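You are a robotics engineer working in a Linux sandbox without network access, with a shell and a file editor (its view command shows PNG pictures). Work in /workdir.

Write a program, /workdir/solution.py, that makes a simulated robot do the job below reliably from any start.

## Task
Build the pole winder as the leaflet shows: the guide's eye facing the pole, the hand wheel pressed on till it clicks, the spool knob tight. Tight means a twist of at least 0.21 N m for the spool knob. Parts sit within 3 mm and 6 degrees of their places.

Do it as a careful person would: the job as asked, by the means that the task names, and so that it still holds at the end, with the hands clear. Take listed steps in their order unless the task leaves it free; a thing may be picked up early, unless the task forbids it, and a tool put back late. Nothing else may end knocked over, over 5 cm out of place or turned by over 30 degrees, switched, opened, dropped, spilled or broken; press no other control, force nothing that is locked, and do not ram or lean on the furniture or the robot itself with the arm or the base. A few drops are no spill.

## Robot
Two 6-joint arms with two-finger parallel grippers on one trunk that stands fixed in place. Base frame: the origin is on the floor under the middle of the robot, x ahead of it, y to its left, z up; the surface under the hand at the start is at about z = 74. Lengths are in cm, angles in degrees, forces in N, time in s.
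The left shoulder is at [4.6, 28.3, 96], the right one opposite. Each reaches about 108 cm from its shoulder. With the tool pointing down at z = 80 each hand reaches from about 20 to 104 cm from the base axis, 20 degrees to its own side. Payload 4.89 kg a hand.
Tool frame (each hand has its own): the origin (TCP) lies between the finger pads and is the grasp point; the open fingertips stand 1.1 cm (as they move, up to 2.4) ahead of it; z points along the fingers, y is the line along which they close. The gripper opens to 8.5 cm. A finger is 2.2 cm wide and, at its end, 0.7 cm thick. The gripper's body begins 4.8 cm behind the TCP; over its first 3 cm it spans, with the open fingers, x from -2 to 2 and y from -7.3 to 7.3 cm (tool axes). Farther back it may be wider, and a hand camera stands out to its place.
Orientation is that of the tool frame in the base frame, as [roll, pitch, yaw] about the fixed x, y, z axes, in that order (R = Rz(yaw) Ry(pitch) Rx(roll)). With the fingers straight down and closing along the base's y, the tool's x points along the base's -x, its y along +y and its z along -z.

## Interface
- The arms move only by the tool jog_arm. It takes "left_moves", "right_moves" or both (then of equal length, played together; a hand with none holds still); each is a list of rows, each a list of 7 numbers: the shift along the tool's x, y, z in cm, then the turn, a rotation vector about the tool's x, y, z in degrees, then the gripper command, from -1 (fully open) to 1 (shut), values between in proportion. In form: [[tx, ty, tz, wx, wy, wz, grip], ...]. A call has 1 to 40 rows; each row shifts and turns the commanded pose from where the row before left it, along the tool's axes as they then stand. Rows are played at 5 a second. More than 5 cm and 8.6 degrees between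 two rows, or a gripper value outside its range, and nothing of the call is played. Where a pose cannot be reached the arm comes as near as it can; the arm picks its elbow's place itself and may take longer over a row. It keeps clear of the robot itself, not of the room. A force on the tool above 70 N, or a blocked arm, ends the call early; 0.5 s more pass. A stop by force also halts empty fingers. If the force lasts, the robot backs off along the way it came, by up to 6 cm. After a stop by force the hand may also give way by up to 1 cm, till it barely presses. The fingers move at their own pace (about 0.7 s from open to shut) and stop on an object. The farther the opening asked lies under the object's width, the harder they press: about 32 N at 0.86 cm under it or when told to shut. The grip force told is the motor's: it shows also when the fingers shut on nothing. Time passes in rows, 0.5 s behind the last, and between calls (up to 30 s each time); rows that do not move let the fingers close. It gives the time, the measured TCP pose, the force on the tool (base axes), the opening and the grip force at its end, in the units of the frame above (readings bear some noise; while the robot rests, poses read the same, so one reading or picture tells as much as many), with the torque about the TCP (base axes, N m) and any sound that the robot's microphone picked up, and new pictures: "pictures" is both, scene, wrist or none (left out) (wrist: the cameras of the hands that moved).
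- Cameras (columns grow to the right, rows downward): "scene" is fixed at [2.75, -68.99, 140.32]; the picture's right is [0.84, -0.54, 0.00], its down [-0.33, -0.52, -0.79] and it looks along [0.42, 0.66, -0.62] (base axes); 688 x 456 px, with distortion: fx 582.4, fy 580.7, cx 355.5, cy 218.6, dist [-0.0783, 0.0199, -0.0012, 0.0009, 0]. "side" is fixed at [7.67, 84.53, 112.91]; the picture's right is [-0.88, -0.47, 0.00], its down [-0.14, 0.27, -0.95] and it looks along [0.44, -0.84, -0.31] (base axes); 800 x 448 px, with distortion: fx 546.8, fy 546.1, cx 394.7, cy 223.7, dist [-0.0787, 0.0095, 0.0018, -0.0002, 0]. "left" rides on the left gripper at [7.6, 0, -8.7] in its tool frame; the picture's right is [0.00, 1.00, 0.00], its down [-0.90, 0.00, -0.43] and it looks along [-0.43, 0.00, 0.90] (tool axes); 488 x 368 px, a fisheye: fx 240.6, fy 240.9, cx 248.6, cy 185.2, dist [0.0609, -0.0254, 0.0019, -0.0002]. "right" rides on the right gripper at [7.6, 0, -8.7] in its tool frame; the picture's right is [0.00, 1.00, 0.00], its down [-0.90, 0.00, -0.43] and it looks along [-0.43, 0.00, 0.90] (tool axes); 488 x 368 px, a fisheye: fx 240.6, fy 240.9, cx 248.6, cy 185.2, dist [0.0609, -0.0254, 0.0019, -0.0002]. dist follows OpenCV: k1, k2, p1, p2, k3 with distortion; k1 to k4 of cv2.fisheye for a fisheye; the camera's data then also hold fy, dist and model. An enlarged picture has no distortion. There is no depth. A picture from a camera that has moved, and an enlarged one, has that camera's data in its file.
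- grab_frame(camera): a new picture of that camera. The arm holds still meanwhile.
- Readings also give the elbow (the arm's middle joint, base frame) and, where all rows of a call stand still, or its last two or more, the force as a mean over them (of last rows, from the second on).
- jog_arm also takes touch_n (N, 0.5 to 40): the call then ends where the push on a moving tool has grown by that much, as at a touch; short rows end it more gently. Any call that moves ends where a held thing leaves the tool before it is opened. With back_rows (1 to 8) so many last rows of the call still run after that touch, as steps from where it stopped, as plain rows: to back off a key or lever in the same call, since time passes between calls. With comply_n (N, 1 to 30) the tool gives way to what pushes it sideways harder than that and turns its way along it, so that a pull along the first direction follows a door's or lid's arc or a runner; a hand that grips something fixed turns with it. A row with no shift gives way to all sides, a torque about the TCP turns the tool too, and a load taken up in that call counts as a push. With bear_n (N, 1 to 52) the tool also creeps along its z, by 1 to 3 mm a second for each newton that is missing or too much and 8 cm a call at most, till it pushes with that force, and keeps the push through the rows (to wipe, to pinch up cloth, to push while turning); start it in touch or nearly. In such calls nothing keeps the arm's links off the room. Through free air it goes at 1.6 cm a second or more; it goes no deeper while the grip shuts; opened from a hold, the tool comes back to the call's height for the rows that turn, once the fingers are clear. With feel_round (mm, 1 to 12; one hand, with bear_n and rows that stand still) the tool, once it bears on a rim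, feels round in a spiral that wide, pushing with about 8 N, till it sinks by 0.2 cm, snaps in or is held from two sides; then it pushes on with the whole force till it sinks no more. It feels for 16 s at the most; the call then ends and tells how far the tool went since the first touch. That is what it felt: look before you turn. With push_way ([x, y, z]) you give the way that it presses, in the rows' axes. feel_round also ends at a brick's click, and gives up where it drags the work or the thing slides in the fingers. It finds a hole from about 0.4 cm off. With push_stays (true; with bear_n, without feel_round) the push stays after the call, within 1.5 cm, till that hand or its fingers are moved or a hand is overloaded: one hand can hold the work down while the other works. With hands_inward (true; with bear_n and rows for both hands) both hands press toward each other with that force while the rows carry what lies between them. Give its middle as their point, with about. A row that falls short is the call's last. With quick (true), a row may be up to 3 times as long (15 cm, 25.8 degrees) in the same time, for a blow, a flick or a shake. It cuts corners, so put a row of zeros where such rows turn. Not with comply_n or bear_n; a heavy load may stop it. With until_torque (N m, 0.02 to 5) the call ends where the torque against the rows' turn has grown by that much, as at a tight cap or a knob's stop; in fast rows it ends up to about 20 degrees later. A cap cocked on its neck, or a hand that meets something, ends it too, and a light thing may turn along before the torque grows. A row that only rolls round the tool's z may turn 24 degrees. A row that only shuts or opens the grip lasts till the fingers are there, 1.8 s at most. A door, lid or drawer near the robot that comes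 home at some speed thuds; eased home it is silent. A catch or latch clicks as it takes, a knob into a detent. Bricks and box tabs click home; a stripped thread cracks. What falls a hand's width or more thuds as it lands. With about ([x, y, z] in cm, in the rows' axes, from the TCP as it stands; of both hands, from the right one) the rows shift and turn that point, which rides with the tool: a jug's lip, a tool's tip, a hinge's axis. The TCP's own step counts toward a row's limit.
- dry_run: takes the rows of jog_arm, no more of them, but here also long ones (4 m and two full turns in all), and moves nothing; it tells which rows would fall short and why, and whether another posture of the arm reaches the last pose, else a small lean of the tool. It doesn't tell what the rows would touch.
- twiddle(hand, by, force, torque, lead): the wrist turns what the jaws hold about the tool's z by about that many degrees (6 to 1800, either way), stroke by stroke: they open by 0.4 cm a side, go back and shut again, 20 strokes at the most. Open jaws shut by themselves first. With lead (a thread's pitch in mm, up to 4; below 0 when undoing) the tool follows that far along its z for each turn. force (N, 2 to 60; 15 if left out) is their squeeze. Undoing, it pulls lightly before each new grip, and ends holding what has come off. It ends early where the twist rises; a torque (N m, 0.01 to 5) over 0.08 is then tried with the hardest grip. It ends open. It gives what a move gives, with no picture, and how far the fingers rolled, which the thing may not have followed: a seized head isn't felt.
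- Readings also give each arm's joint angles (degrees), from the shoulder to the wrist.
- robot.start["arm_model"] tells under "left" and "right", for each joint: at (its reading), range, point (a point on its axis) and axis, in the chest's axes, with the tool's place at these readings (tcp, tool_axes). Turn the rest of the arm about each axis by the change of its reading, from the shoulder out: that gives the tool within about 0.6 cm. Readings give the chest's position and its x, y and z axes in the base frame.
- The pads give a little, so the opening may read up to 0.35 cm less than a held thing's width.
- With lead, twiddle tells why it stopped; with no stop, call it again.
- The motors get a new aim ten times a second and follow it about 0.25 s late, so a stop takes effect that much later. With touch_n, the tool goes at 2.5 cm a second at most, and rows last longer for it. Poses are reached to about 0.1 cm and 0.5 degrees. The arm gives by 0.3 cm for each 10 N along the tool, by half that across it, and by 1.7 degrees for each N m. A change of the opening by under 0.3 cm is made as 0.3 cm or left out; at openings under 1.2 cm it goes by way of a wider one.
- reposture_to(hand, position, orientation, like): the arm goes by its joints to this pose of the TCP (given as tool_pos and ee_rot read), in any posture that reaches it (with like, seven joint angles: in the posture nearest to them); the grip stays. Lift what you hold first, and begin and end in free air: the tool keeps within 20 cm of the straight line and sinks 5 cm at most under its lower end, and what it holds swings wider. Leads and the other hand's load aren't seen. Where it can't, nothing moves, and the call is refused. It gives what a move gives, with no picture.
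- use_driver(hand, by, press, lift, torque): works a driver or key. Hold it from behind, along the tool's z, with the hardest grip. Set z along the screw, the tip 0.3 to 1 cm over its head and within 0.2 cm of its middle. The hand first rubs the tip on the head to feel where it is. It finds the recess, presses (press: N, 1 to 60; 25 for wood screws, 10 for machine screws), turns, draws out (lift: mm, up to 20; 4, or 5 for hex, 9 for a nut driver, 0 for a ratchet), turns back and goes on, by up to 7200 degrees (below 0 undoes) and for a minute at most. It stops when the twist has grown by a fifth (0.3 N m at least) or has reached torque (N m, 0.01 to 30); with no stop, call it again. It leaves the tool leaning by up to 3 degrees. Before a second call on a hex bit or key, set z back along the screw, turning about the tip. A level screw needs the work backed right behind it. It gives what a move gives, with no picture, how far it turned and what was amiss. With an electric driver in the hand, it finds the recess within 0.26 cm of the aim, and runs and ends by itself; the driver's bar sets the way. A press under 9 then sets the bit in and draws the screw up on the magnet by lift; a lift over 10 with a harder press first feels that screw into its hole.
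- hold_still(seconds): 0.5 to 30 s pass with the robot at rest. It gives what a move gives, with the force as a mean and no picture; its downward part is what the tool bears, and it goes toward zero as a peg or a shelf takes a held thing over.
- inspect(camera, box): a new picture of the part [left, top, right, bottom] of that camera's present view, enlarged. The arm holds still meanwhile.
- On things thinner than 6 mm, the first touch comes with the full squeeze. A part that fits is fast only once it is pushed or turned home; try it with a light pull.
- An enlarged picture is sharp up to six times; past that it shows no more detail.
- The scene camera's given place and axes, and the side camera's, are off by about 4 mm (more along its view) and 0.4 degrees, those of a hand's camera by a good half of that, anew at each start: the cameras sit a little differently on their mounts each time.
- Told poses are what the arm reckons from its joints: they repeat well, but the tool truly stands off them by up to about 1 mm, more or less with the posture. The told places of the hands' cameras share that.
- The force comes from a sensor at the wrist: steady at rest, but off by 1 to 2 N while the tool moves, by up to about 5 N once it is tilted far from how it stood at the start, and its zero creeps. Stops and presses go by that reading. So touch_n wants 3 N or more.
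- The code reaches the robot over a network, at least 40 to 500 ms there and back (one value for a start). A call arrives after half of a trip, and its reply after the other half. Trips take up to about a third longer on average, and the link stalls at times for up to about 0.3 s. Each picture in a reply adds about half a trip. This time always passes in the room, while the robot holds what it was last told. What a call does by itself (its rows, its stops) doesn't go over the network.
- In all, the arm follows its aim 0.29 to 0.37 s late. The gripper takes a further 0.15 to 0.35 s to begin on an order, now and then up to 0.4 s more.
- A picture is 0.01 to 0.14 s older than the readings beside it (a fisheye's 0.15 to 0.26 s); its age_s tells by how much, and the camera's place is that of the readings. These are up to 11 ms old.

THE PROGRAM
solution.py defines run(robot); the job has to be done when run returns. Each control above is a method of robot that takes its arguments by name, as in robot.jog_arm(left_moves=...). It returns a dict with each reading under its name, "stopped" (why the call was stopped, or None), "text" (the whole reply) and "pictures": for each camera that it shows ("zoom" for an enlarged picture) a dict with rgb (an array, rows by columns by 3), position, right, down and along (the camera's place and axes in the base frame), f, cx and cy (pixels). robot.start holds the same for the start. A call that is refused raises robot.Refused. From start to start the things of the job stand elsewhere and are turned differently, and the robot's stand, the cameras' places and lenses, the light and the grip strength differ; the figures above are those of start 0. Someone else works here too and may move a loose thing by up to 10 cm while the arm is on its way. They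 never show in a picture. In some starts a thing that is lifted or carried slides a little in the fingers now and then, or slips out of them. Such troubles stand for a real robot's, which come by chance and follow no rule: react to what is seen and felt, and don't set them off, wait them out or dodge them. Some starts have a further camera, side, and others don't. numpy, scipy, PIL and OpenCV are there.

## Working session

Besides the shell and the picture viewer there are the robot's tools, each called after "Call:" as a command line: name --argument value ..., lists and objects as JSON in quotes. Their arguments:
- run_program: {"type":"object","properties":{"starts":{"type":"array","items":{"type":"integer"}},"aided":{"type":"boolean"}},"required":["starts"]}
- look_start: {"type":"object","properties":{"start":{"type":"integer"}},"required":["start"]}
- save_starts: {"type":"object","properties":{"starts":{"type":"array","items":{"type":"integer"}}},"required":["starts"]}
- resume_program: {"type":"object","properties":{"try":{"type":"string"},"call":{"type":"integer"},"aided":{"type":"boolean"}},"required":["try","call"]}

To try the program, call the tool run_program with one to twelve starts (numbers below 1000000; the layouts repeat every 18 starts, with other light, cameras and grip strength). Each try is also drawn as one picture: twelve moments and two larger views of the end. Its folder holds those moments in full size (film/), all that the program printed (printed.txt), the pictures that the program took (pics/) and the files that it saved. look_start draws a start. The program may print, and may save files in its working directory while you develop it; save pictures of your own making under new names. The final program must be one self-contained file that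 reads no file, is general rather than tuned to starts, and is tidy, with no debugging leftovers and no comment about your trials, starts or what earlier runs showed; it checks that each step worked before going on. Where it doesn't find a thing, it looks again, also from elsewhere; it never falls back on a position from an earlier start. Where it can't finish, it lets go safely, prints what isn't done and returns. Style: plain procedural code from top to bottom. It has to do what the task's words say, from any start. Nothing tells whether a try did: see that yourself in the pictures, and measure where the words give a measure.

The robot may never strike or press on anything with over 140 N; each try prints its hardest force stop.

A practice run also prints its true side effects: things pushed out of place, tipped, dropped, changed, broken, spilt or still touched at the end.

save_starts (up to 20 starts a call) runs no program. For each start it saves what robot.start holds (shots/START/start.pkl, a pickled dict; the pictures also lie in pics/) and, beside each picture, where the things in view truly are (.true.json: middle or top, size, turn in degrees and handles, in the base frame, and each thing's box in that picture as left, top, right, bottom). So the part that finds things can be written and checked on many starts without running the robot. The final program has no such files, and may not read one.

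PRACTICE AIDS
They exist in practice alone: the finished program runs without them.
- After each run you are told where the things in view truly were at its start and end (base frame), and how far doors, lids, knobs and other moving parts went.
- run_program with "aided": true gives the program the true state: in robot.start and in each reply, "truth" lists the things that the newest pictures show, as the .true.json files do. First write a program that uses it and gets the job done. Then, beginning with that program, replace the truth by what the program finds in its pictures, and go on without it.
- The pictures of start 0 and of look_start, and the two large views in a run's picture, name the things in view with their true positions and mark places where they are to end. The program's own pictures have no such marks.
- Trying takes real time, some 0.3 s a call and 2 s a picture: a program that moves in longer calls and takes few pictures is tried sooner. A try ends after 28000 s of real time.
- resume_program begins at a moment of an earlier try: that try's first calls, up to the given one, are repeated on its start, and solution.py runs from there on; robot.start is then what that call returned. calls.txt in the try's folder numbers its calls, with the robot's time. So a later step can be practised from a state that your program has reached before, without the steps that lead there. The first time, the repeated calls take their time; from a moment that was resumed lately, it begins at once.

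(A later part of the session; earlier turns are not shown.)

```bash
cd /workdir && cat src/b_shapes.py; cat dev/hook.py; cat dev/lg.sh; cat dev/build.py
```

```text
# ---------------------------------------------------------------- the shapes of the parts
# A solid is a row: middle (3), half sizes (3), 1 for a rod along z or 0 for a box, colour.
# An edge point is a row: place (3), direction (3). A part's origin is the middle of its foot.

WALNUT, BEECH, WHITE, RED, STEEL, BLACK, GREEN, BLUE, BRASS, SLATE = range(10)

# For each colour, the ranges of log(red / green), log(blue / green) and log(brightness).
COLOURS = np.array([
    [(0.15, 0.45), (-0.38, -0.08), (3.4, 5.05)], [(0.12, 0.42), (-0.60, -0.18), (3.8, 5.6)],
    [(-0.03, 0.16), (-0.22, 0.02), (4.50, 5.7)], [(0.50, 1.50), (-0.30, 0.15), (3.0, 5.6)],
    [(-0.07, 0.17), (-0.20, 0.07), (3.50, 5.7)], [(-0.07, 0.15), (-0.14, 0.10), (2.3, 4.7)],
    [(-0.90, -0.3), (-0.70, -0.20), (3.0, 5.4)], [(-0.70, -0.05), (0.22, 1.00), (3.0, 5.4)],
    [(0.10, 0.60), (-1.80, -0.52), (3.00, 5.6)], [(-0.10, 0.10), (-0.12, 0.10), (4.1, 5.3)]])


def box(colour, x, y, z):
    """A box; each side is a range, or a half size about zero."""
    spans = [(-side, side) if np.isscalar(side) else side for side in (x, y, z)]
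    return [*np.mean(spans, axis=1), *np.ptp(spans, axis=1) / 2, 0, colour]


def rod(colour, radius, z, x=0, y=0):
    return [x, y, np.mean(z), radius, radius, np.ptp(z) / 2, 1, colour]


def line(a, b):
    a, b = np.array(a, float), np.array(b, float)
    length = np.linalg.norm(b - a)
    count = int(min(length / 0.27, 4 * length ** 0.5 + 2)) + 1
    share = (np.arange(count)[:, None] + 0.5) / count
    return np.hstack([a + share * (b - a), np.tile(unit(b - a), (count, 1))])


def ring(radius, z, x=0, y=0):
    a = np.linspace(0, 2 * np.pi, 4 * int(2.5 + 4 * radius), endpoint=False)
    return np.column_stack([x + radius * np.cos(a), y + radius * np.sin(a), z + 0 * a, -np.sin(a), np.cos(a), 0 * a])


def frame(x, y, z, half_x, half_y, corner=0.0):
    """A level rectangle, with its rounded corners left out."""
    along_x = [line((x - half_x + corner, y + s * half_y, z), (x + half_x - corner, y + s * half_y, z)) for s in SIDES]
    along_y = [line((x + s * half_x, y - half_y + corner, z), (x + s * half_x, y + half_y - corner, z)) for s in SIDES]
    return np.vstack(along_x + along_y)


def distance(points, solids):
    """How far each point is from the nearest solid; below zero inside one."""
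    off = points[:, None] - solids[:, :3]
    out = np.abs(off) - solids[:, 3:6]
    is_rod = solids[:, 6] > 0
    out[:, is_rod, 0] = np.linalg.norm(off[:, is_rod, :2], axis=2) - solids[is_rod, 3]
    out[:, is_rod, 1] = -1e3
    return (np.linalg.norm(np.maximum(out, 0), axis=2) + np.minimum(out.max(2), 0)).min(1)


def creases(solids):
    """The edge points of the solids taken as one body."""
    edges = []
    for *middle, hx, hy, hz, is_rod, _ in solids:
        if is_rod:
            rims = np.vstack([ring(hx, middle[2] + s * hz, *middle[:2]) for s in SIDES])
            edges.append(np.hstack([rims, np.cross(rims[:, 3:], Z)]))
            continue
        for k in range(3):
            u, v, w = np.roll(np.diag([hx, hy, hz]), k, axis=0)
            four = np.vstack([line(middle + i * v + j * w - u, middle + i * v + j * w + u) for i, j in CORNERS])
            edges.append(np.hstack([four, np.tile(unit(v), (len(four), 1))]))
    edges = np.vstack(edges)
    first, second = edges[:, 6:], np.cross(edges[:, 3:6], edges[:, 6:])
    filled = sum(distance(edges[:, :3] + 0.03 * (i * first + j * second), solids) < 0 for i, j in CORNERS)
    edges = edges[filled % 2 == 1, :6]
    return edges[np.unique(np.round(edges[:, :3] / 0.2 + 0.13), axis=0, return_index=True)[1]]


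def skin(solids):
    """Points spread over the solids' faces, each with its colour."""
    spots = []
    for *middle, hx, hy, hz, is_rod, colour in solids:
        half = np.array([hx, hy, hz])
        if is_rod:
            local = [ring(hx, z)[::3, :3] for z in np.linspace(-hz, hz, int(hz) + 3)[1:-1]]
            local += [ring(0.65 * hx, s * hz)[::3, :3] for s in SIDES]
        else:
            ticks = [np.linspace(-h, h, int(2 * h ** 0.5) + 3)[1:-1] for h in half]
            local = [np.stack(np.meshgrid(*ticks[:k], [s * half[k]], *ticks[k + 1:]), -1).reshape(-1, 3)
                     for k in range(3) for s in SIDES]
        points = np.vstack(local) + middle
        spots.append(np.column_stack([points, np.full(len(points), colour)]))
    spots = np.vstack(spots)
    return spots[distance(spots[:, :3], solids) > -0.01]


def shape_of(solids, marks=(), edges=None, wire=None, spin=180, usual=((0, 0, 0),), fallen=()):
    """marks: further edges; wire: the middle line and radius of a bent wire; spin: the turn about z that leaves
    the shape as it was (0: any); usual, fallen: the turns in which it may rest."""
    solids = np.array(solids, float)
    low, high = (solids[:, :3] - solids[:, 3:6]).min(0), (solids[:, :3] + solids[:, 3:6]).max(0)
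    return dict(solids=solids, edges=np.vstack([creases(solids) if edges is None else edges, *marks]),
                wire=wire, skin=skin(solids), middle=(low + high) / 2, size=high - low, spin=spin,
                usual=usual, fallen=fallen)


SIDES = (-1, 1)
CORNERS = [(i, j) for i in SIDES for j in SIDES]
FLAT, LEANING, ON_BACK, ON_SIDE, OVER = (0, 0, 0), (30, 0, 0), (0, 90, 0), (90, 0, 0), (180, 0, 0)

BOARD_THICK = 0.9

# In the base's frame the pole runs along x, with the hand wheel toward +x.
BASE_TOP, SOCKET_FLOOR, POST_TOP = 2.5, 0.78, 9.9
POLE_LINE, UPRIGHT_AT = 3.6, 11.5
GUIDE_AT, POST_AT = (5.5, -4.6), (-5.5, -4.6)
NOTCH, PRONG_TOP, SHAFT_SEAT, COLLAR, SHAFT_END = 7.55, 9.83, 1.5, 13.6, 15.0

SHAPES = {
    "base": shape_of(
        [box(WALNUT, 14.5, 8, (0, BASE_TOP)), rod(STEEL, 0.39, (BASE_TOP, POST_TOP - 0.1), *POST_AT),
         *[box(WALNUT, 3.95, (POLE_LINE + s * 2.92, POLE_LINE + s * 3.46), (BASE_TOP, 3.18)) for s in SIDES],
         *[box(WALNUT, (s * 8.62, s * 9.14), (POLE_LINE - 2, POLE_LINE + 2), (BASE_TOP, 3.18)) for s in SIDES]],
        [*[frame(s * UPRIGHT_AT, POLE_LINE, BASE_TOP, 1.29, 2.99) for s in SIDES],
         frame(*GUIDE_AT, BASE_TOP, 0.97, 0.97), ring(0.3, POST_TOP, *POST_AT)], spin=360),
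    "upright": shape_of(
        [box(BEECH, 1.1, 2.8, (0, NOTCH)), *[box(BEECH, 1.1, (s * 1.27, s * 2.8), (NOTCH, PRONG_TOP)) for s in SIDES],
         *[rod(STEEL, 0.3, (PRONG_TOP, 10.67), 0, s * 2.05) for s in SIDES]],
        [ring(0.2, 10.77, 0, s * 2.05) for s in SIDES], fallen=(ON_BACK, ON_SIDE)),
    "pan": shape_of(
        [box(STEEL, 8.5, 2.8, (0, 0.1)), *[box(STEEL, 8.5, (s * 2.7, s * 2.8), (0, 2)) for s in SIDES],
         *[box(STEEL, (s * 8.4, s * 8.5), 2.8, (0, 2)) for s in SIDES]],
        edges=np.vstack([frame(0, 0, 2, 8.5, 2.8, 0.6), frame(0, 0, 0, 8.5, 2.8, 0.6)]), fallen=(OVER,)),
    "bearing": shape_of(
        [box(WHITE, 1.47, 1.2, (0, 0.95)), *[box(WHITE, 1.16, (s * 0.54, s * 1.2), (0.95, 1.93)) for s in SIDES],
         *[box(WHITE, 1.16, (s * 0.75, s * 1.2), (1.93, 2.18)) for s in SIDES],
         *[box(WHITE, (i * 1.16, i * 1.47), (j * 0.76, j * 1.69), (0, 2.18)) for i, j in CORNERS]],
        fallen=(ON_BACK, ON_SIDE, OVER)),
    "pole": shape_of(
        [rod(WHITE, 2.5, (-8.58, 8.58)), rod(STEEL, 2.38, (-9.76, 9.76)), rod(STEEL, 0.48, (9.76, SHAFT_END)),
         rod(STEEL, 0.48, (-13.48, -9.76)), rod(STEEL, 0.89, (13.22, COLLAR))], spin=0, usual=(ON_BACK,)),
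    "collar": shape_of([rod(STEEL, 0.89, (13.22, COLLAR)), rod(STEEL, 0.48, (COLLAR, SHAFT_END))]),
    "keeper": shape_of(
        [box(RED, 1.1, 2.8, (0, 1.4))], [ring(0.46, z, 0, s * 2.05) for s in SIDES for z in (0, 1.4)],
        fallen=(ON_BACK, ON_SIDE)),
    "wheel": shape_of(
        [rod(BLACK, 2.78, (1.66, 2.7)), rod(BLACK, 1.22, (0, 1.66))], [ring(2.61, 2.88)], spin=0, fallen=(OVER,)),
    "pad": shape_of(
        [rod(GREEN, 2, (0, 0.97))], [ring(0.5, z) for z in (0, 0.97)], spin=0, usual=(FLAT, LEANING), fallen=(ON_BACK,)),
    "spool": shape_of(
        [rod(BEECH, 2.2, (0, 0.45)), rod(BLUE, 1.97, (0.45, 5.03)), rod(BEECH, 2.2, (5.03, 5.47))],
        [ring(0.57, z) for z in (0, 5.47)], spin=0, fallen=(ON_BACK,)),
    "knob": shape_of(
        [rod(BRASS, 1.57, (0.6, 1.7)), rod(BRASS, 0.9, (0, 0.6))], [ring(0.53, z) for z in (0, 1.7)],
        spin=0, usual=(FLAT, LEANING), fallen=(OVER, ON_BACK)),
    "guide": shape_of(
        [box(BEECH, 0.8, 0.8, (0, 6.95))],
        wire=(ring(0.7, 0)[:, [0, 2, 1, 3, 5, 4]] + [0, 0, 7.83, 0, 0, 0], 0.2), fallen=(ON_BACK, ON_SIDE)),
    "board": shape_of([box(SLATE, 43, 15, (-BOARD_THICK, 0))], edges=frame(0, 0, 0, 42.95, 14.95)),
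    "rest": shape_of(
        [box(BEECH, 7.5, 3.2, (0, 0.4)),
         *[box(BEECH, (i * 5.7, i * 6.8), (j * 1.5, j * 2.8), (0.4, 1.7)) for i, j in CORNERS]]),
}



# ================= dev hook
import pickle as _pk, time as _time, os as _os, traceback as _tb
np.set_printoptions(precision=2,suppress=True,linewidth=200)
_D=dict(n=0,truth={},first={},depth=0,img=0)
_LOG=open('log.txt','w')
def log(*a):
    print('%3d %5.0f'%(_D['n'],reading.get('time',0)),*a,file=_LOG,flush=True)
_call=call
def call(control,**k):
    r=_call(control,**k);_D['n']+=1
    if r.get('truth'):_D['truth']=r['truth']
    if _D.get('sl') and _D['sl'][0] in held:
        h,g,w=_D['sl'];f=load(h);_D['tr'].append('%.2f:%.0f/%.0f'%((in_hand(h)-g)[:3,3]@w,f@w,np.linalg.norm(f-(f@w)*w)))
    if control!='inspect':
        h='left' if 'left_moves' in k or k.get('hand')=='left' else 'right'
        opt={a:b for a,b in k.items() if not a.endswith('_moves') and a not in('push_way','hand')}
        F=np.array(r[h+'_wrist_force'])
        extra=[x for x in r if not x.startswith(('left_','right_','chest','hardest press','stops so','stopped in')) and 'joints allow' not in x and x not in('time','stopped','text','pictures','truth')]
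        st=(r['stopped'] or '').split('; the commanded')[0].replace('the force on the tool changed by as much as was asked','touch').replace('stopped in row ','').replace(' (%s hand)'%h,'')
        if (st and not(st.endswith('touch') and k.get('touch_n')==8)) or extra or np.linalg.norm(F)>22 or 'bear_n' in k or control!='jog_arm':
            log('   .',h[0],control if control!='jog_arm' else '',*opt.values(),'F',F.round(0),'w',r[h+'_width'],st,{x[-24:]:r[x] for x in extra} or '')
    return r
def draw(tag,pics,items):
    for j,p in enumerate(pics):
        im=np.ascontiguousarray(p['rgb'][...,::-1]).copy()
        for (sh,T,oth),col in zip(items,[(0,255,0),(255,0,255),(0,255,255)]):
            pts,_=seen_edges(sh,T,p,oth)
            if len(pts):
                for u in project(p,apply(T,pts)):cv2.circle(im,(int(u[0]*8),int(u[1]*8)),7,col,-1,cv2.LINE_AA,3)
        _os.makedirs('dbg',exist_ok=True);cv2.imwrite('dbg/%03d_%s_%d.jpg'%(_D['n'],tag.replace(' ',''),j),im,[1,90])
def d6(A,B):
    D=inverse(A)@B;return np.r_[D[:3,3],turn_of(D)]
def lean(pics):return [{k:v for k,v in p.items() if k not in('slopes','soft','edges')} for p in pics]
def keep(tag,*x):
    _os.makedirs('dbg',exist_ok=True);_pk.dump((dict(things=dict(things),fitted=list(fitted),held={h:dict(v) for h,v in held.items()},mount=dict(mount),level=dict(level),order=dict(order),last_seen=dict(last_seen),fastened=list(fastened),reading={k:v for k,v in reading.items() if k not in('pictures','truth')}),*x),open('dbg/%03d_%s.pkl'%(_D['n'],tag.replace(' ','')),'wb'))
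_picture=picture
def picture(hand,points):
    p=_picture(hand,points);_D['last']=p;return p
_candidates=candidates
def candidates(name,pics,middle,radius,fallen=False):
    t=_time.process_time();c=_candidates(name,pics,middle,radius,fallen)
    if c:
        m=apply(c[0][1],shape_named(name)['middle']);rival=[q for q,T in c if np.linalg.norm(apply(T,shape_named(name)['middle'])-m)>2]
        log('cand',name,'q %.2f/%.2f'%(c[0][0],rival[0] if rival else 0),m.round(1),'r',radius,'tilt %.0f'%angle(c[0][1][:3,2],Z),'fallen' if fallen else '','%.0fs'%(_time.process_time()-t))
    else:log('cand',name,'nothing')
    if not c or c[0][0]<CONVINCING:
        _D['img']+=1
        if _D['img']<6:keep('cand'+name,lean(pics),middle,radius,fallen)
    return c
_calibrate=calibrate
def calibrate(pics):
    q=_calibrate(pics);log('calibrate %.2f'%q,len(pics),level['board'].round(2),*[d6(np.eye(4),mount[h]) for h in HANDS]);return q
_last_look=last_look
def last_look(hand,name):
    was=things[name];q=_last_look(hand,name);p=[_D['last']];sh=shape_named(name)
    log('  last_look q %.2f'%q,d6(was,things[name]));draw('look'+name,p,[(sh,things[name],others_than(name))]);return q
_best_fit=best_fit
def best_fit(*a):
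    T,q=_best_fit(*a);_D['q']=q;return T,q
_refit=refit
def refit(name,pics,spread,screens=(),starts=()):
    was=things[name];sh=shape_named(name);o=others_than(name)+list(screens)
    if not screens:keep('refit'+name,lean(pics))
    ok=_refit(name,pics,spread,screens,starts);d=d6(was,things[name])
    if not screens or _D['q']<.55 or abs(d[:3]).max()>.15 or abs(d[3:]).max()>.8:log('  refit',name,'' if ok else 'NO','q %.2f'%_D['q'],d)
    if not screens:draw('placed'+name,pics,[(sh,things[name],o)])
    return ok
_sight_held=sight_held
def sight_held(hand,pics):
    was=held[hand]['seat'];name=held[hand]['name'];sh=shape_named(name);keep('sight'+name,hand,lean(pics))
    _sight_held(hand,pics);D=held[hand]['seat']@inverse(was);support=place_of(name)['support']
    log('  sight q %.2f'%_D['q'],len(pics),'slip',np.r_[D[[0,1,2],3],turn_of(D)[1]],'w',opening(hand))
    draw('sight'+name,pics,[(sh,in_hand(hand),others_than()),(shape_named(support),things[support],others_than(support)+[(sh['solids'],in_hand(hand))])])
_slide_in=slide_in
def slide_in(hand,goal,way,*a,**k):
    _D['sl']=(hand,goal,way);_D['tr']=[];ok=_slide_in(hand,goal,way,*a,**k);_D['sl']=None
    if len(_D['tr'])>3 or not ok:log('   trace',*_D['tr'][1:])
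    log('  slide_in',ok,d6(goal,in_hand(hand)) if hand in held else '');return ok
_plan_carry=plan_carry
def plan_carry(name,*a):
    t=_time.process_time();p=_plan_carry(name,*a)
    log('PLAN',name,p and (p['hand'],'w',float(p['width']),'cost %.1f'%p['cost'],'tilt %.0f'%angle((things[name]@p['take']@p['grip'])[:3,2],-Z),'SPARE' if 'spare' in p else ''),'%.0fs'%(_time.process_time()-t));return p
_travel=travel
def travel(hand,goal):
    n=_D['n'];ok=_travel(hand,goal)
    if not ok:log('  travel failed' if n!=_D['n'] else '  no route',hand,goal[:3,3].round(0))
    return ok
_holds=holds
def holds(hand,width):
    ok=_holds(hand,width)
    if not ok:log('   NOT holding',opening(hand),reading[hand+'_gripper_force'])
    return ok
_close_on=close_on
def close_on(hand,grasp,width,*a,**k):
    ok=_close_on(hand,grasp,width,*a,**k)
    if not ok or not fitted:log('  close_on',ok,'w',opening(hand),reading[hand+'_gripper_force'])
    return ok
_tpe=tell_pole_ends
def tell_pole_ends():
    was=things['pole'];global quality;_q=quality;qs=[]
    def quality(*a,**k):qs.append(_q(*a,**k));return qs[-1]
    _tpe();quality=_q;log('  pole ends',np.array(qs),'FLIPPED' if was[:3,2]@things['pole'][:3,2]<0 else '')
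_search=search
def search(name,near):
    log('SEARCH',name,near);return _search(name,near)
_put_aside=put_aside
def put_aside(hand):
    log('PUT ASIDE');keep('aside',hand);return _put_aside(hand)
_steady=steady
def steady(hand,name):
    ok=_steady(hand,name)
    if not ok:log('STEADY failed');keep('steady',hand)
    return ok
_fit_part=fit_part
def fit_part(name):
    if name in fitted:return True
    keep('step'+name)
    if name==STOP_AT:return False
    ok=_fit_part(name);log('DONE' if ok else 'FAILED',name,np.round(offset(name,place_of(name)),2) if name in things else '');return ok
_run=run
def run(robot):
    global build
    try:
        if RESUME:
            st=_pk.loads(__import__('base64').b64decode(RESUME));_D['n']=st['n']
            things.update(st['things']);fitted.extend(st['fitted']);held.update(st['held']);mount.update(st['mount']);level.update(st['level']);order.update(st['order']);last_seen.update(st.get('last_seen',{}));fastened.extend(st.get('fastened',[]))
            link['robot']=robot;reading.update(st['reading']);call('hold_still',seconds=.5)
            robot.start.setdefault('pictures',{}).update(st['lens'])
            build()
        else:_run(robot)
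        log('END',len(fitted))
    except Exception:
        log(_tb.format_exc());print(_tb.format_exc()[-600:])
#!/bin/bash
# odd lines of logs
for d in "$@"; do echo "== $d"; grep -vE "last_look q 0\.[6-9]|sight q 0\.[6-9].*slip \[ *-?0\.[01]?[0-9]? +-?0\.[01]?[0-9]? +-?0\.[01]?[0-9]? +-?[012]\.|slide_in True|  refit (base|pole|upr).* q 0\.[6-9]|  refit [a-z 12]+  q 0\.[6-9]|^ *[0-9]+ +[0-9]+ DONE|cand .* q 0\.[5-9].* r (52|\[50|40)|PLAN .*'', *\) |PLAN .*''\) |close_on True|twiddle.*strokes|snap|  pole ends|calibrate 0\.[6-9]" $d/log.txt | cut -c1-${W:-150} | ${F:-cat}; done
import sys,glob,pickle,base64,re
# usage: build.py final | dev [stop_at] [state.pkl]
src=''.join(open(f).read() for f in sorted(glob.glob('src/*.py')))
if sys.argv[1]=='final':open('solution.py','w').write(src);sys.exit()
stop=sys.argv[2] if len(sys.argv)>2 else '';res=''
if len(sys.argv)>3:
    st=pickle.load(open(sys.argv[3],'rb'))[0];st['n']=int(sys.argv[3].split('/')[-1][:3])
    st['lens']={h:dict(p,rgb=p['rgb']*0) for h,p in pickle.load(open('shots/0/start.pkl','rb'))['pictures'].items() if h in('left','right')}
    import numpy as np
    for p in st['lens'].values():p['rgb']=np.zeros((368,488,0),np.uint8)
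    res=base64.b64encode(pickle.dumps(st)).decode();print('resume at call',st['n'])
open('solution.py','w').write(src+f'\nSTOP_AT={stop!r}\nRESUME={res!r}\n'+open('dev/hook.py').read())
```

```bash
cd /workdir && cat src/c_fit.py
```

```text
# ---------------------------------------------------------------- fitting shapes to pictures

COARSE = (0.4, 0.3, 0.25, 0.2, 0.15, 0.1)       # how far (cm) the rounds of a fit look for edges
FINE = (0.15, 0.1, 0.08, 0.06, 0.05, 0.05)
FAINT, CONVINCING, CLEAR = 0.2, 0.35, 0.5       # grades of the quality of a match


def project(pic, points, camera=None):
    """Pixels of base-frame points in an enlarged picture; points behind the camera land far off it."""
    v = apply(inverse(pic["T"] if camera is None else camera), points).reshape(-1, 3)
    return v[:, :2] / np.maximum(v[:, 2:], 1e-3) * pic["f"] + [pic["cx"], pic["cy"]]


def rays(pic, pixels):
    return np.column_stack([(pixels - [pic["cx"], pic["cy"]]) / pic["f"], np.ones(len(pixels))]) @ pic["T"][:3, :3].T


def in_picture(pic, pixels, margin=3):
    rows, columns = pic["rgb"].shape[:2]
    return np.all((pixels > margin) & (pixels < [columns - 1 - margin, rows - 1 - margin]), axis=-1)


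def sample(image, pixels):
    """The image's values at these pixels, which may have any shape."""
    flat = pixels.reshape(-1, 2).astype(np.float32)
    flat = np.vstack([flat, np.zeros((512 - len(flat) % 512, 2), np.float32)]).reshape(-1, 512, 2)
    values = cv2.remap(image, flat, None, cv2.INTER_LINEAR, borderMode=cv2.BORDER_REPLICATE)
    values = values.reshape(-1, *image.shape[2:])[:pixels.size // 2]
    return values.reshape(*pixels.shape[:-1], *image.shape[2:])


def slopes(pic):
    """Slopes of the three colours along the columns and the rows, in units of the picture's grain."""
    if "slopes" not in pic:
        level = cv2.GaussianBlur(np.log(pic["rgb"].astype(np.float32) + 30), (0, 0), 0.9)
        both = [cv2.Sobel(level, cv2.CV_32F, 1, 0) / 8, cv2.Sobel(level, cv2.CV_32F, 0, 1) / 8]
        grain = max(float(np.median(np.linalg.norm(both[0], axis=2))), 0.004)
        pic["slopes"] = [slope / grain for slope in both]
    return pic["slopes"]


def hidden(points, eye, solids):
    """Which of the points the solids hide from the eye (all in one frame)."""
    start = points[:, None] - solids[:, :3]
    way = (eye - points)[:, None] + 1e-9
    half = solids[:, 3:6] - 0.015
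    low, high = (-half - start) / way, (half - start) / way
    enter, leave = np.minimum(low, high).max(2), np.maximum(low, high).min(2)
    a = (way[..., :2] ** 2).sum(2)
    b = (start[..., :2] * way[..., :2]).sum(2)
    spread = b * b - a * ((start[..., :2] ** 2).sum(2) - half[:, 0] ** 2)
    root = np.sqrt(np.maximum(spread, 0))
    is_rod = solids[:, 6] > 0
    enter = np.where(is_rod, np.maximum(enter, (-b - root) / a), enter)
    leave = np.where(is_rod, np.minimum(leave, (-b + root) / a), leave)
    return ((leave > np.maximum(enter, 0)) & (enter < 1)).any(1)


def unblocked(pic, points, others):
    """Which base-frame points are in the picture and not behind one of the others (solids, pose) or a finger."""
    free = in_picture(pic, project(pic, points))
    for solids, T in [*others, *pic.get("fingers", [])]:
        if free.any():
            back = inverse(T)
            free[free] = ~hidden(apply(back, points[free]), apply(back, pic["T"][:3, 3]), solids)
    return free


def outline(shape, eye):
    """The shape's edge points, and the flanks of its rods and wires, that an eye at this place (own frame) sees."""
    edges = [shape["edges"]]
    for x, y, z, radius, _, half, is_rod, _ in shape["solids"]:
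        away = np.hypot(eye[0] - x, eye[1] - y)
        if is_rod and away > 1.5 * radius and half > 0.25:
            for side in SIDES:
                a = np.arctan2(eye[1] - y, eye[0] - x) + side * np.arccos(radius / away)
                foot = np.array([x + radius * np.cos(a), y + radius * np.sin(a), z])
                edges.append(line(foot - half * Z, foot + half * Z))
    if shape["wire"]:
        middle, radius = shape["wire"]
        aside = np.cross(middle[:, 3:], middle[:, :3] - eye)
        aside *= radius / np.linalg.norm(aside, axis=1, keepdims=True)
        edges += [middle + side * np.hstack([aside, 0 * aside]) for side in SIDES]
    edges = np.vstack(edges)
    edges = edges[~hidden(edges[:, :3], eye, shape["solids"])]
    sight = edges[:, :3] - eye
    return edges[np.abs((sight * edges[:, 3:]).sum(1)) < 0.96 * np.linalg.norm(sight, axis=1)]


def seen_edges(shape, T, pic, others=()):
    """The shape's edge points (own frame) that this picture should show, and their directions."""
    edges = outline(shape, apply(inverse(T), pic["T"][:3, 3]))
    edges = edges[unblocked(pic, apply(T, edges[:, :3]), others)]
    return edges[:, :3], edges[:, 3:]


def edge_pixels(pic, points, directions, T):
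    """Where edge points fall in the picture, and the unit vectors along the edges there."""
    at = project(pic, apply(T, points))
    along = project(pic, apply(T, points + 0.01 * directions)) - at
    return at, along / np.maximum(np.linalg.norm(along, axis=1, keepdims=True), 1e-9)


def match_edges(shape, T, pic, reach, others=()):
    """For each visible edge point, the picture's nearest clear edge within about reach (cm) of it."""
    if not in_picture(pic, project(pic, apply(T, shape["edges"][:, :3]))).any():
        return None
    points, directions = seen_edges(shape, T, pic, others)
    if len(points) < 5:
        return None
    at, along = edge_pixels(pic, points, directions, T)
    across = along[:, ::-1] * [-1, 1]
    scale = pic["f"] / np.linalg.norm(apply(T, points).mean(0) - pic["T"][:3, 3])
    width = max(reach * scale, 1.3)
    steps = np.arange(-np.ceil(2 * width) - 1, np.ceil(2 * width) + 2)
    run = np.array([-1, 0, 1]) * np.clip(0.06 * scale, 0.7, 3)
    grid = at[:, None, None] + steps[:, None, None] * across[:, None, None] + run[:, None] * along[:, None, None]
    gx, gy = (sample(slope, grid).mean(2) for slope in slopes(pic))
    strength, askew = (np.linalg.norm(gx * v[:, :1, None] + gy * v[:, 1:, None], axis=2) for v in (across, along))
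    before, here, after = strength[:, :-2], strength[:, 1:-1], strength[:, 2:]
    clear = np.where((here >= before) & (here > after), np.maximum(here - 1.2 - 2 * askew[:, 1:-1], 0), 0)
    offset = steps[1:-1] + 0.5 * (after - before) / np.maximum(2 * here - before - after, 1e-6)
    merit = clear / (clear + 4) * np.exp(-0.5 * np.minimum((offset / width) ** 2, 50))
    best = np.arange(len(points)), merit.argmax(1)
    offset = np.where(clear[best] > 0, offset[best], 0)
    return dict(pic=pic, points=points, across=across, goal=at + offset[:, None] * across, scale=scale, width=width,
                weight=clear[best] / (clear[best] + 3) / (1 + (1.5 * offset / width) ** 2),
                hit=np.minimum(clear[best] / 1.5, 1) * np.exp(-0.5 * (offset / width) ** 2))


def misfit(match, T, camera=None):
    """The weighted distances between the shape's edge points and their matches."""
    pixels = project(match["pic"], apply(T, match["points"]), camera)
    miss = ((pixels - match["goal"]) * match["across"]).sum(1) / match["width"]
    return 2 * np.sqrt(match["weight"]) * miss


def least_squares(residual, x, rounds=3):
    """Gauss-Newton steps with slopes by differences."""
    for _ in range(rounds):
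        r = residual(x)
        J = np.column_stack([(residual(x + 1e-3 * e) - r) / 1e-3 for e in np.eye(len(x))])
        x = x - np.linalg.solve(J.T @ J + 1e-6 * np.eye(len(x)), J.T @ r)
    return x


def matches_in(pics, shape, T, reach, others=()):
    return [match for match in (match_edges(shape, T, pic, reach, others) for pic in pics) if match]


def fit(shape, T, pics, spread, reaches, others=(), pivot=None):
    """The pose near T that fits the pictures best.

    spread: how far it may well be off along (cm) and about (degrees) the axes of pivot, which by default are the
    base axes at the shape's middle. reaches: how far each round looks for edges.
    """
    pivot = pose(apply(T, shape["middle"])) if pivot is None else pivot
    local = inverse(pivot) @ T
    spread = np.asarray(spread, float)
    change = np.zeros(6)

    def moved(x):
        return pivot @ pose(x[:3] * spread[:3], x[3:] * spread[3:]) @ local

    for reach in reaches:
        matches = matches_in(pics, shape, moved(change), reach, others)
        change = least_squares(lambda x: np.concatenate([x] + [misfit(m, moved(x)) for m in matches]), change, 1)
    return moved(change)


def colour_share(shape, T, pics, others=()):
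    """How well the pictures show the shape's colours where its faces should be (0 to 1)."""
    shares = [[]]
    for pic in pics:
        spots = shape["skin"][in_picture(pic, project(pic, apply(T, shape["skin"][:, :3])))]
        spots = spots[~hidden(spots[:, :3], apply(inverse(T), pic["T"][:3, 3]), shape["solids"])]
        spots = spots[unblocked(pic, apply(T, spots[:, :3]), others)]
        if len(spots):
            if "soft" not in pic:
                pic["soft"] = np.log(cv2.GaussianBlur(pic["rgb"].astype(np.float32), (0, 0), 1.0) + 10)
            red, green, blue = sample(pic["soft"], project(pic, apply(T, spots[:, :3]))).T
            seen = np.column_stack([red - green, blue - green, (red + green + blue) / 3])
            low, high = COLOURS[spots[:, 3].astype(int)].transpose(2, 0, 1)
            shares.append(np.exp(-(((seen - np.clip(seen, low, high)) / [0.06, 0.06, 0.2]) ** 2).sum(1)))
    shares = np.concatenate(shares)
    return shares.mean() if len(shares) else 0.0


def quality(shape, T, pics, others=(), reach=0.08):
    """How well the pictures bear out this pose, by edges and colours (0 to 1)."""
    hits = np.concatenate([[]] + [m["hit"] for m in matches_in(pics, shape, T, reach, others)])
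    return hits.sum() / (len(hits) + 6) * min(1.0, 0.15 + 1.1 * colour_share(shape, T, pics, others))


def best_fit(shape, starts, pics, spread, others, pivot=None):
    """The best of the fits from these starts, and its quality; the first start is preferred among equals."""
    fits = [fit(shape, T, pics, spread, COARSE + FINE, others, pivot) for T in starts]
    matches = [quality(shape, T, pics, others) for T in fits]
    k = np.argmax(matches + 0.03 * np.eye(len(fits))[0])
    return fits[k], matches[k]


# ---------------------------------------------------------------- searching pictures for a shape

BINS = 12


def edge_rays(pic):
    """Rays through the picture's edge pixels, rays a little way along each edge, and the edges' strengths."""
    if "edges" not in pic:
        gx, gy = slopes(pic)
        strongest = (gx ** 2 + gy ** 2).argmax(2)[..., None]
        gx, gy = (np.take_along_axis(g, strongest, 2)[..., 0] for g in (gx, gy))
        thin = cv2.Canny(*((50 * g).clip(-3e4, 3e4).astype(np.int16) for g in (gx, gy)), 80, 160, L2gradient=True)
        rows, columns = np.nonzero(thin)
        along = np.column_stack([-gy[rows, columns], gx[rows, columns]])
        strength = np.linalg.norm(along, axis=1)
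        pic["edges"] = np.column_stack([columns, rows]), along / strength[:, None], strength / (strength + 2)
    pixels, along, strength = pic["edges"]
    return rays(pic, pixels), rays(pic, pixels + along), strength


def edge_map(pics, height, corner, cells, cell):
    """The pictures' edges as they would lie on a level plane: a grid for each direction of edge."""
    grids = np.zeros((BINS, *cells), np.uint8)
    for pic in pics:
        first, second, strength = edge_rays(pic)
        eye = pic["T"][:3, 3]
        a, b = (eye[:2] + ray[:, :2] * (height - eye[2]) / np.minimum(ray[:, 2:], -1e-3) for ray in (first, second))
        at = np.round((a - corner) / cell).astype(int)
        way = np.round(np.arctan2(*(b - a).T[::-1]) * BINS / np.pi).astype(int) % BINS
        inside = np.all((at >= 0) & (at < cells), axis=1)
        np.maximum.at(grids, (way[inside], *at[inside].T), (200 * strength[inside]).astype(np.uint8))
    grids = np.maximum(grids, np.maximum(np.roll(grids, 1, 0), np.roll(grids, -1, 0)) // 4 * 3)
    return np.array([np.maximum(grid, cv2.dilate(grid, np.ones((3, 3), np.uint8)) // 4 * 3) for grid in grids])


def resting(shape, turn, floor):
    """The shape turned so, with its middle over the origin and its lowest point on the floor."""
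    T = pose(turn=turn)
    middle = apply(T, shape["middle"])
    return shifted(T, (-middle[0], -middle[1], floor - apply(T, shape["edges"][:, :3])[:, 2].min()))


def scan(shape, lying, pics, middle, radius):
    """Likely poses within radius of middle, the best first, among all turns and shifts of lying on its level."""
    edges = outline(shape, apply(inverse(lying), (0, 0, 1e3)))
    edges = edges[::1 + len(edges) // 130]
    points, ways = apply(lying, edges[:, :3]), edges[:, 3:] @ lying[:3, :3].T
    extent = np.linalg.norm(points[:, :2], axis=1).max()
    cell = max(extent / 45, 0.12, np.max(radius) / 250)
    margin = int(extent / cell) + 2
    size = (2 * np.ones(2) * radius / cell).astype(int) + 1
    corner = np.asarray(middle[:2]) - radius
    levels = np.round(points[:, 2] / (3 * cell)) * 3 * cell
    maps = {z: edge_map(pics, z, corner - margin * cell, size + 2 * margin, cell) for z in set(levels)}
    span = shape["spin"] if abs(lying[2, 2]) > 0.99 else 360
    yaws = np.linspace(0, span, int(span / min(12, 110 * cell / extent)) + 1, endpoint=False)
    best, best_yaw, clutter = np.zeros(size, np.uint16), np.zeros(size), np.zeros(size, np.float32)
    for yaw in yaws:
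        turn = pose(turn=yaw * Z)
        at = np.round(apply(turn, points)[:, :2] / cell).astype(int) + margin
        bins = np.round(np.arctan2(*apply(turn, ways).T[1::-1]) * BINS / np.pi).astype(int) % BINS
        total = np.zeros(size, np.uint16)
        for z, way, (i, j) in zip(levels, bins, at):
            total += maps[z][way, i:i + size[0], j:j + size[1]]
        best_yaw[total > best] = yaw
        best = np.maximum(best, total)
        clutter += total
    merit = best - 0.5 * cv2.blur(clutter / len(yaws), (int(3 / cell),) * 2)
    apart = 2 * int(max(0.5, extent / 8) / cell) + 1
    peaks = np.argwhere((best == cv2.dilate(best, np.ones((apart, apart), np.uint8))) & (best > 40 * len(points)))
    for peak in peaks[np.argsort(-merit[tuple(peaks.T)])]:
        yield pose((*(corner + peak * cell), 0), best_yaw[tuple(peak)] * Z) @ lying
```

```bash
cd /workdir && python dev/build.py dev && python -c "import solution" && rm -f log.txt
```

```text
(no output)
```

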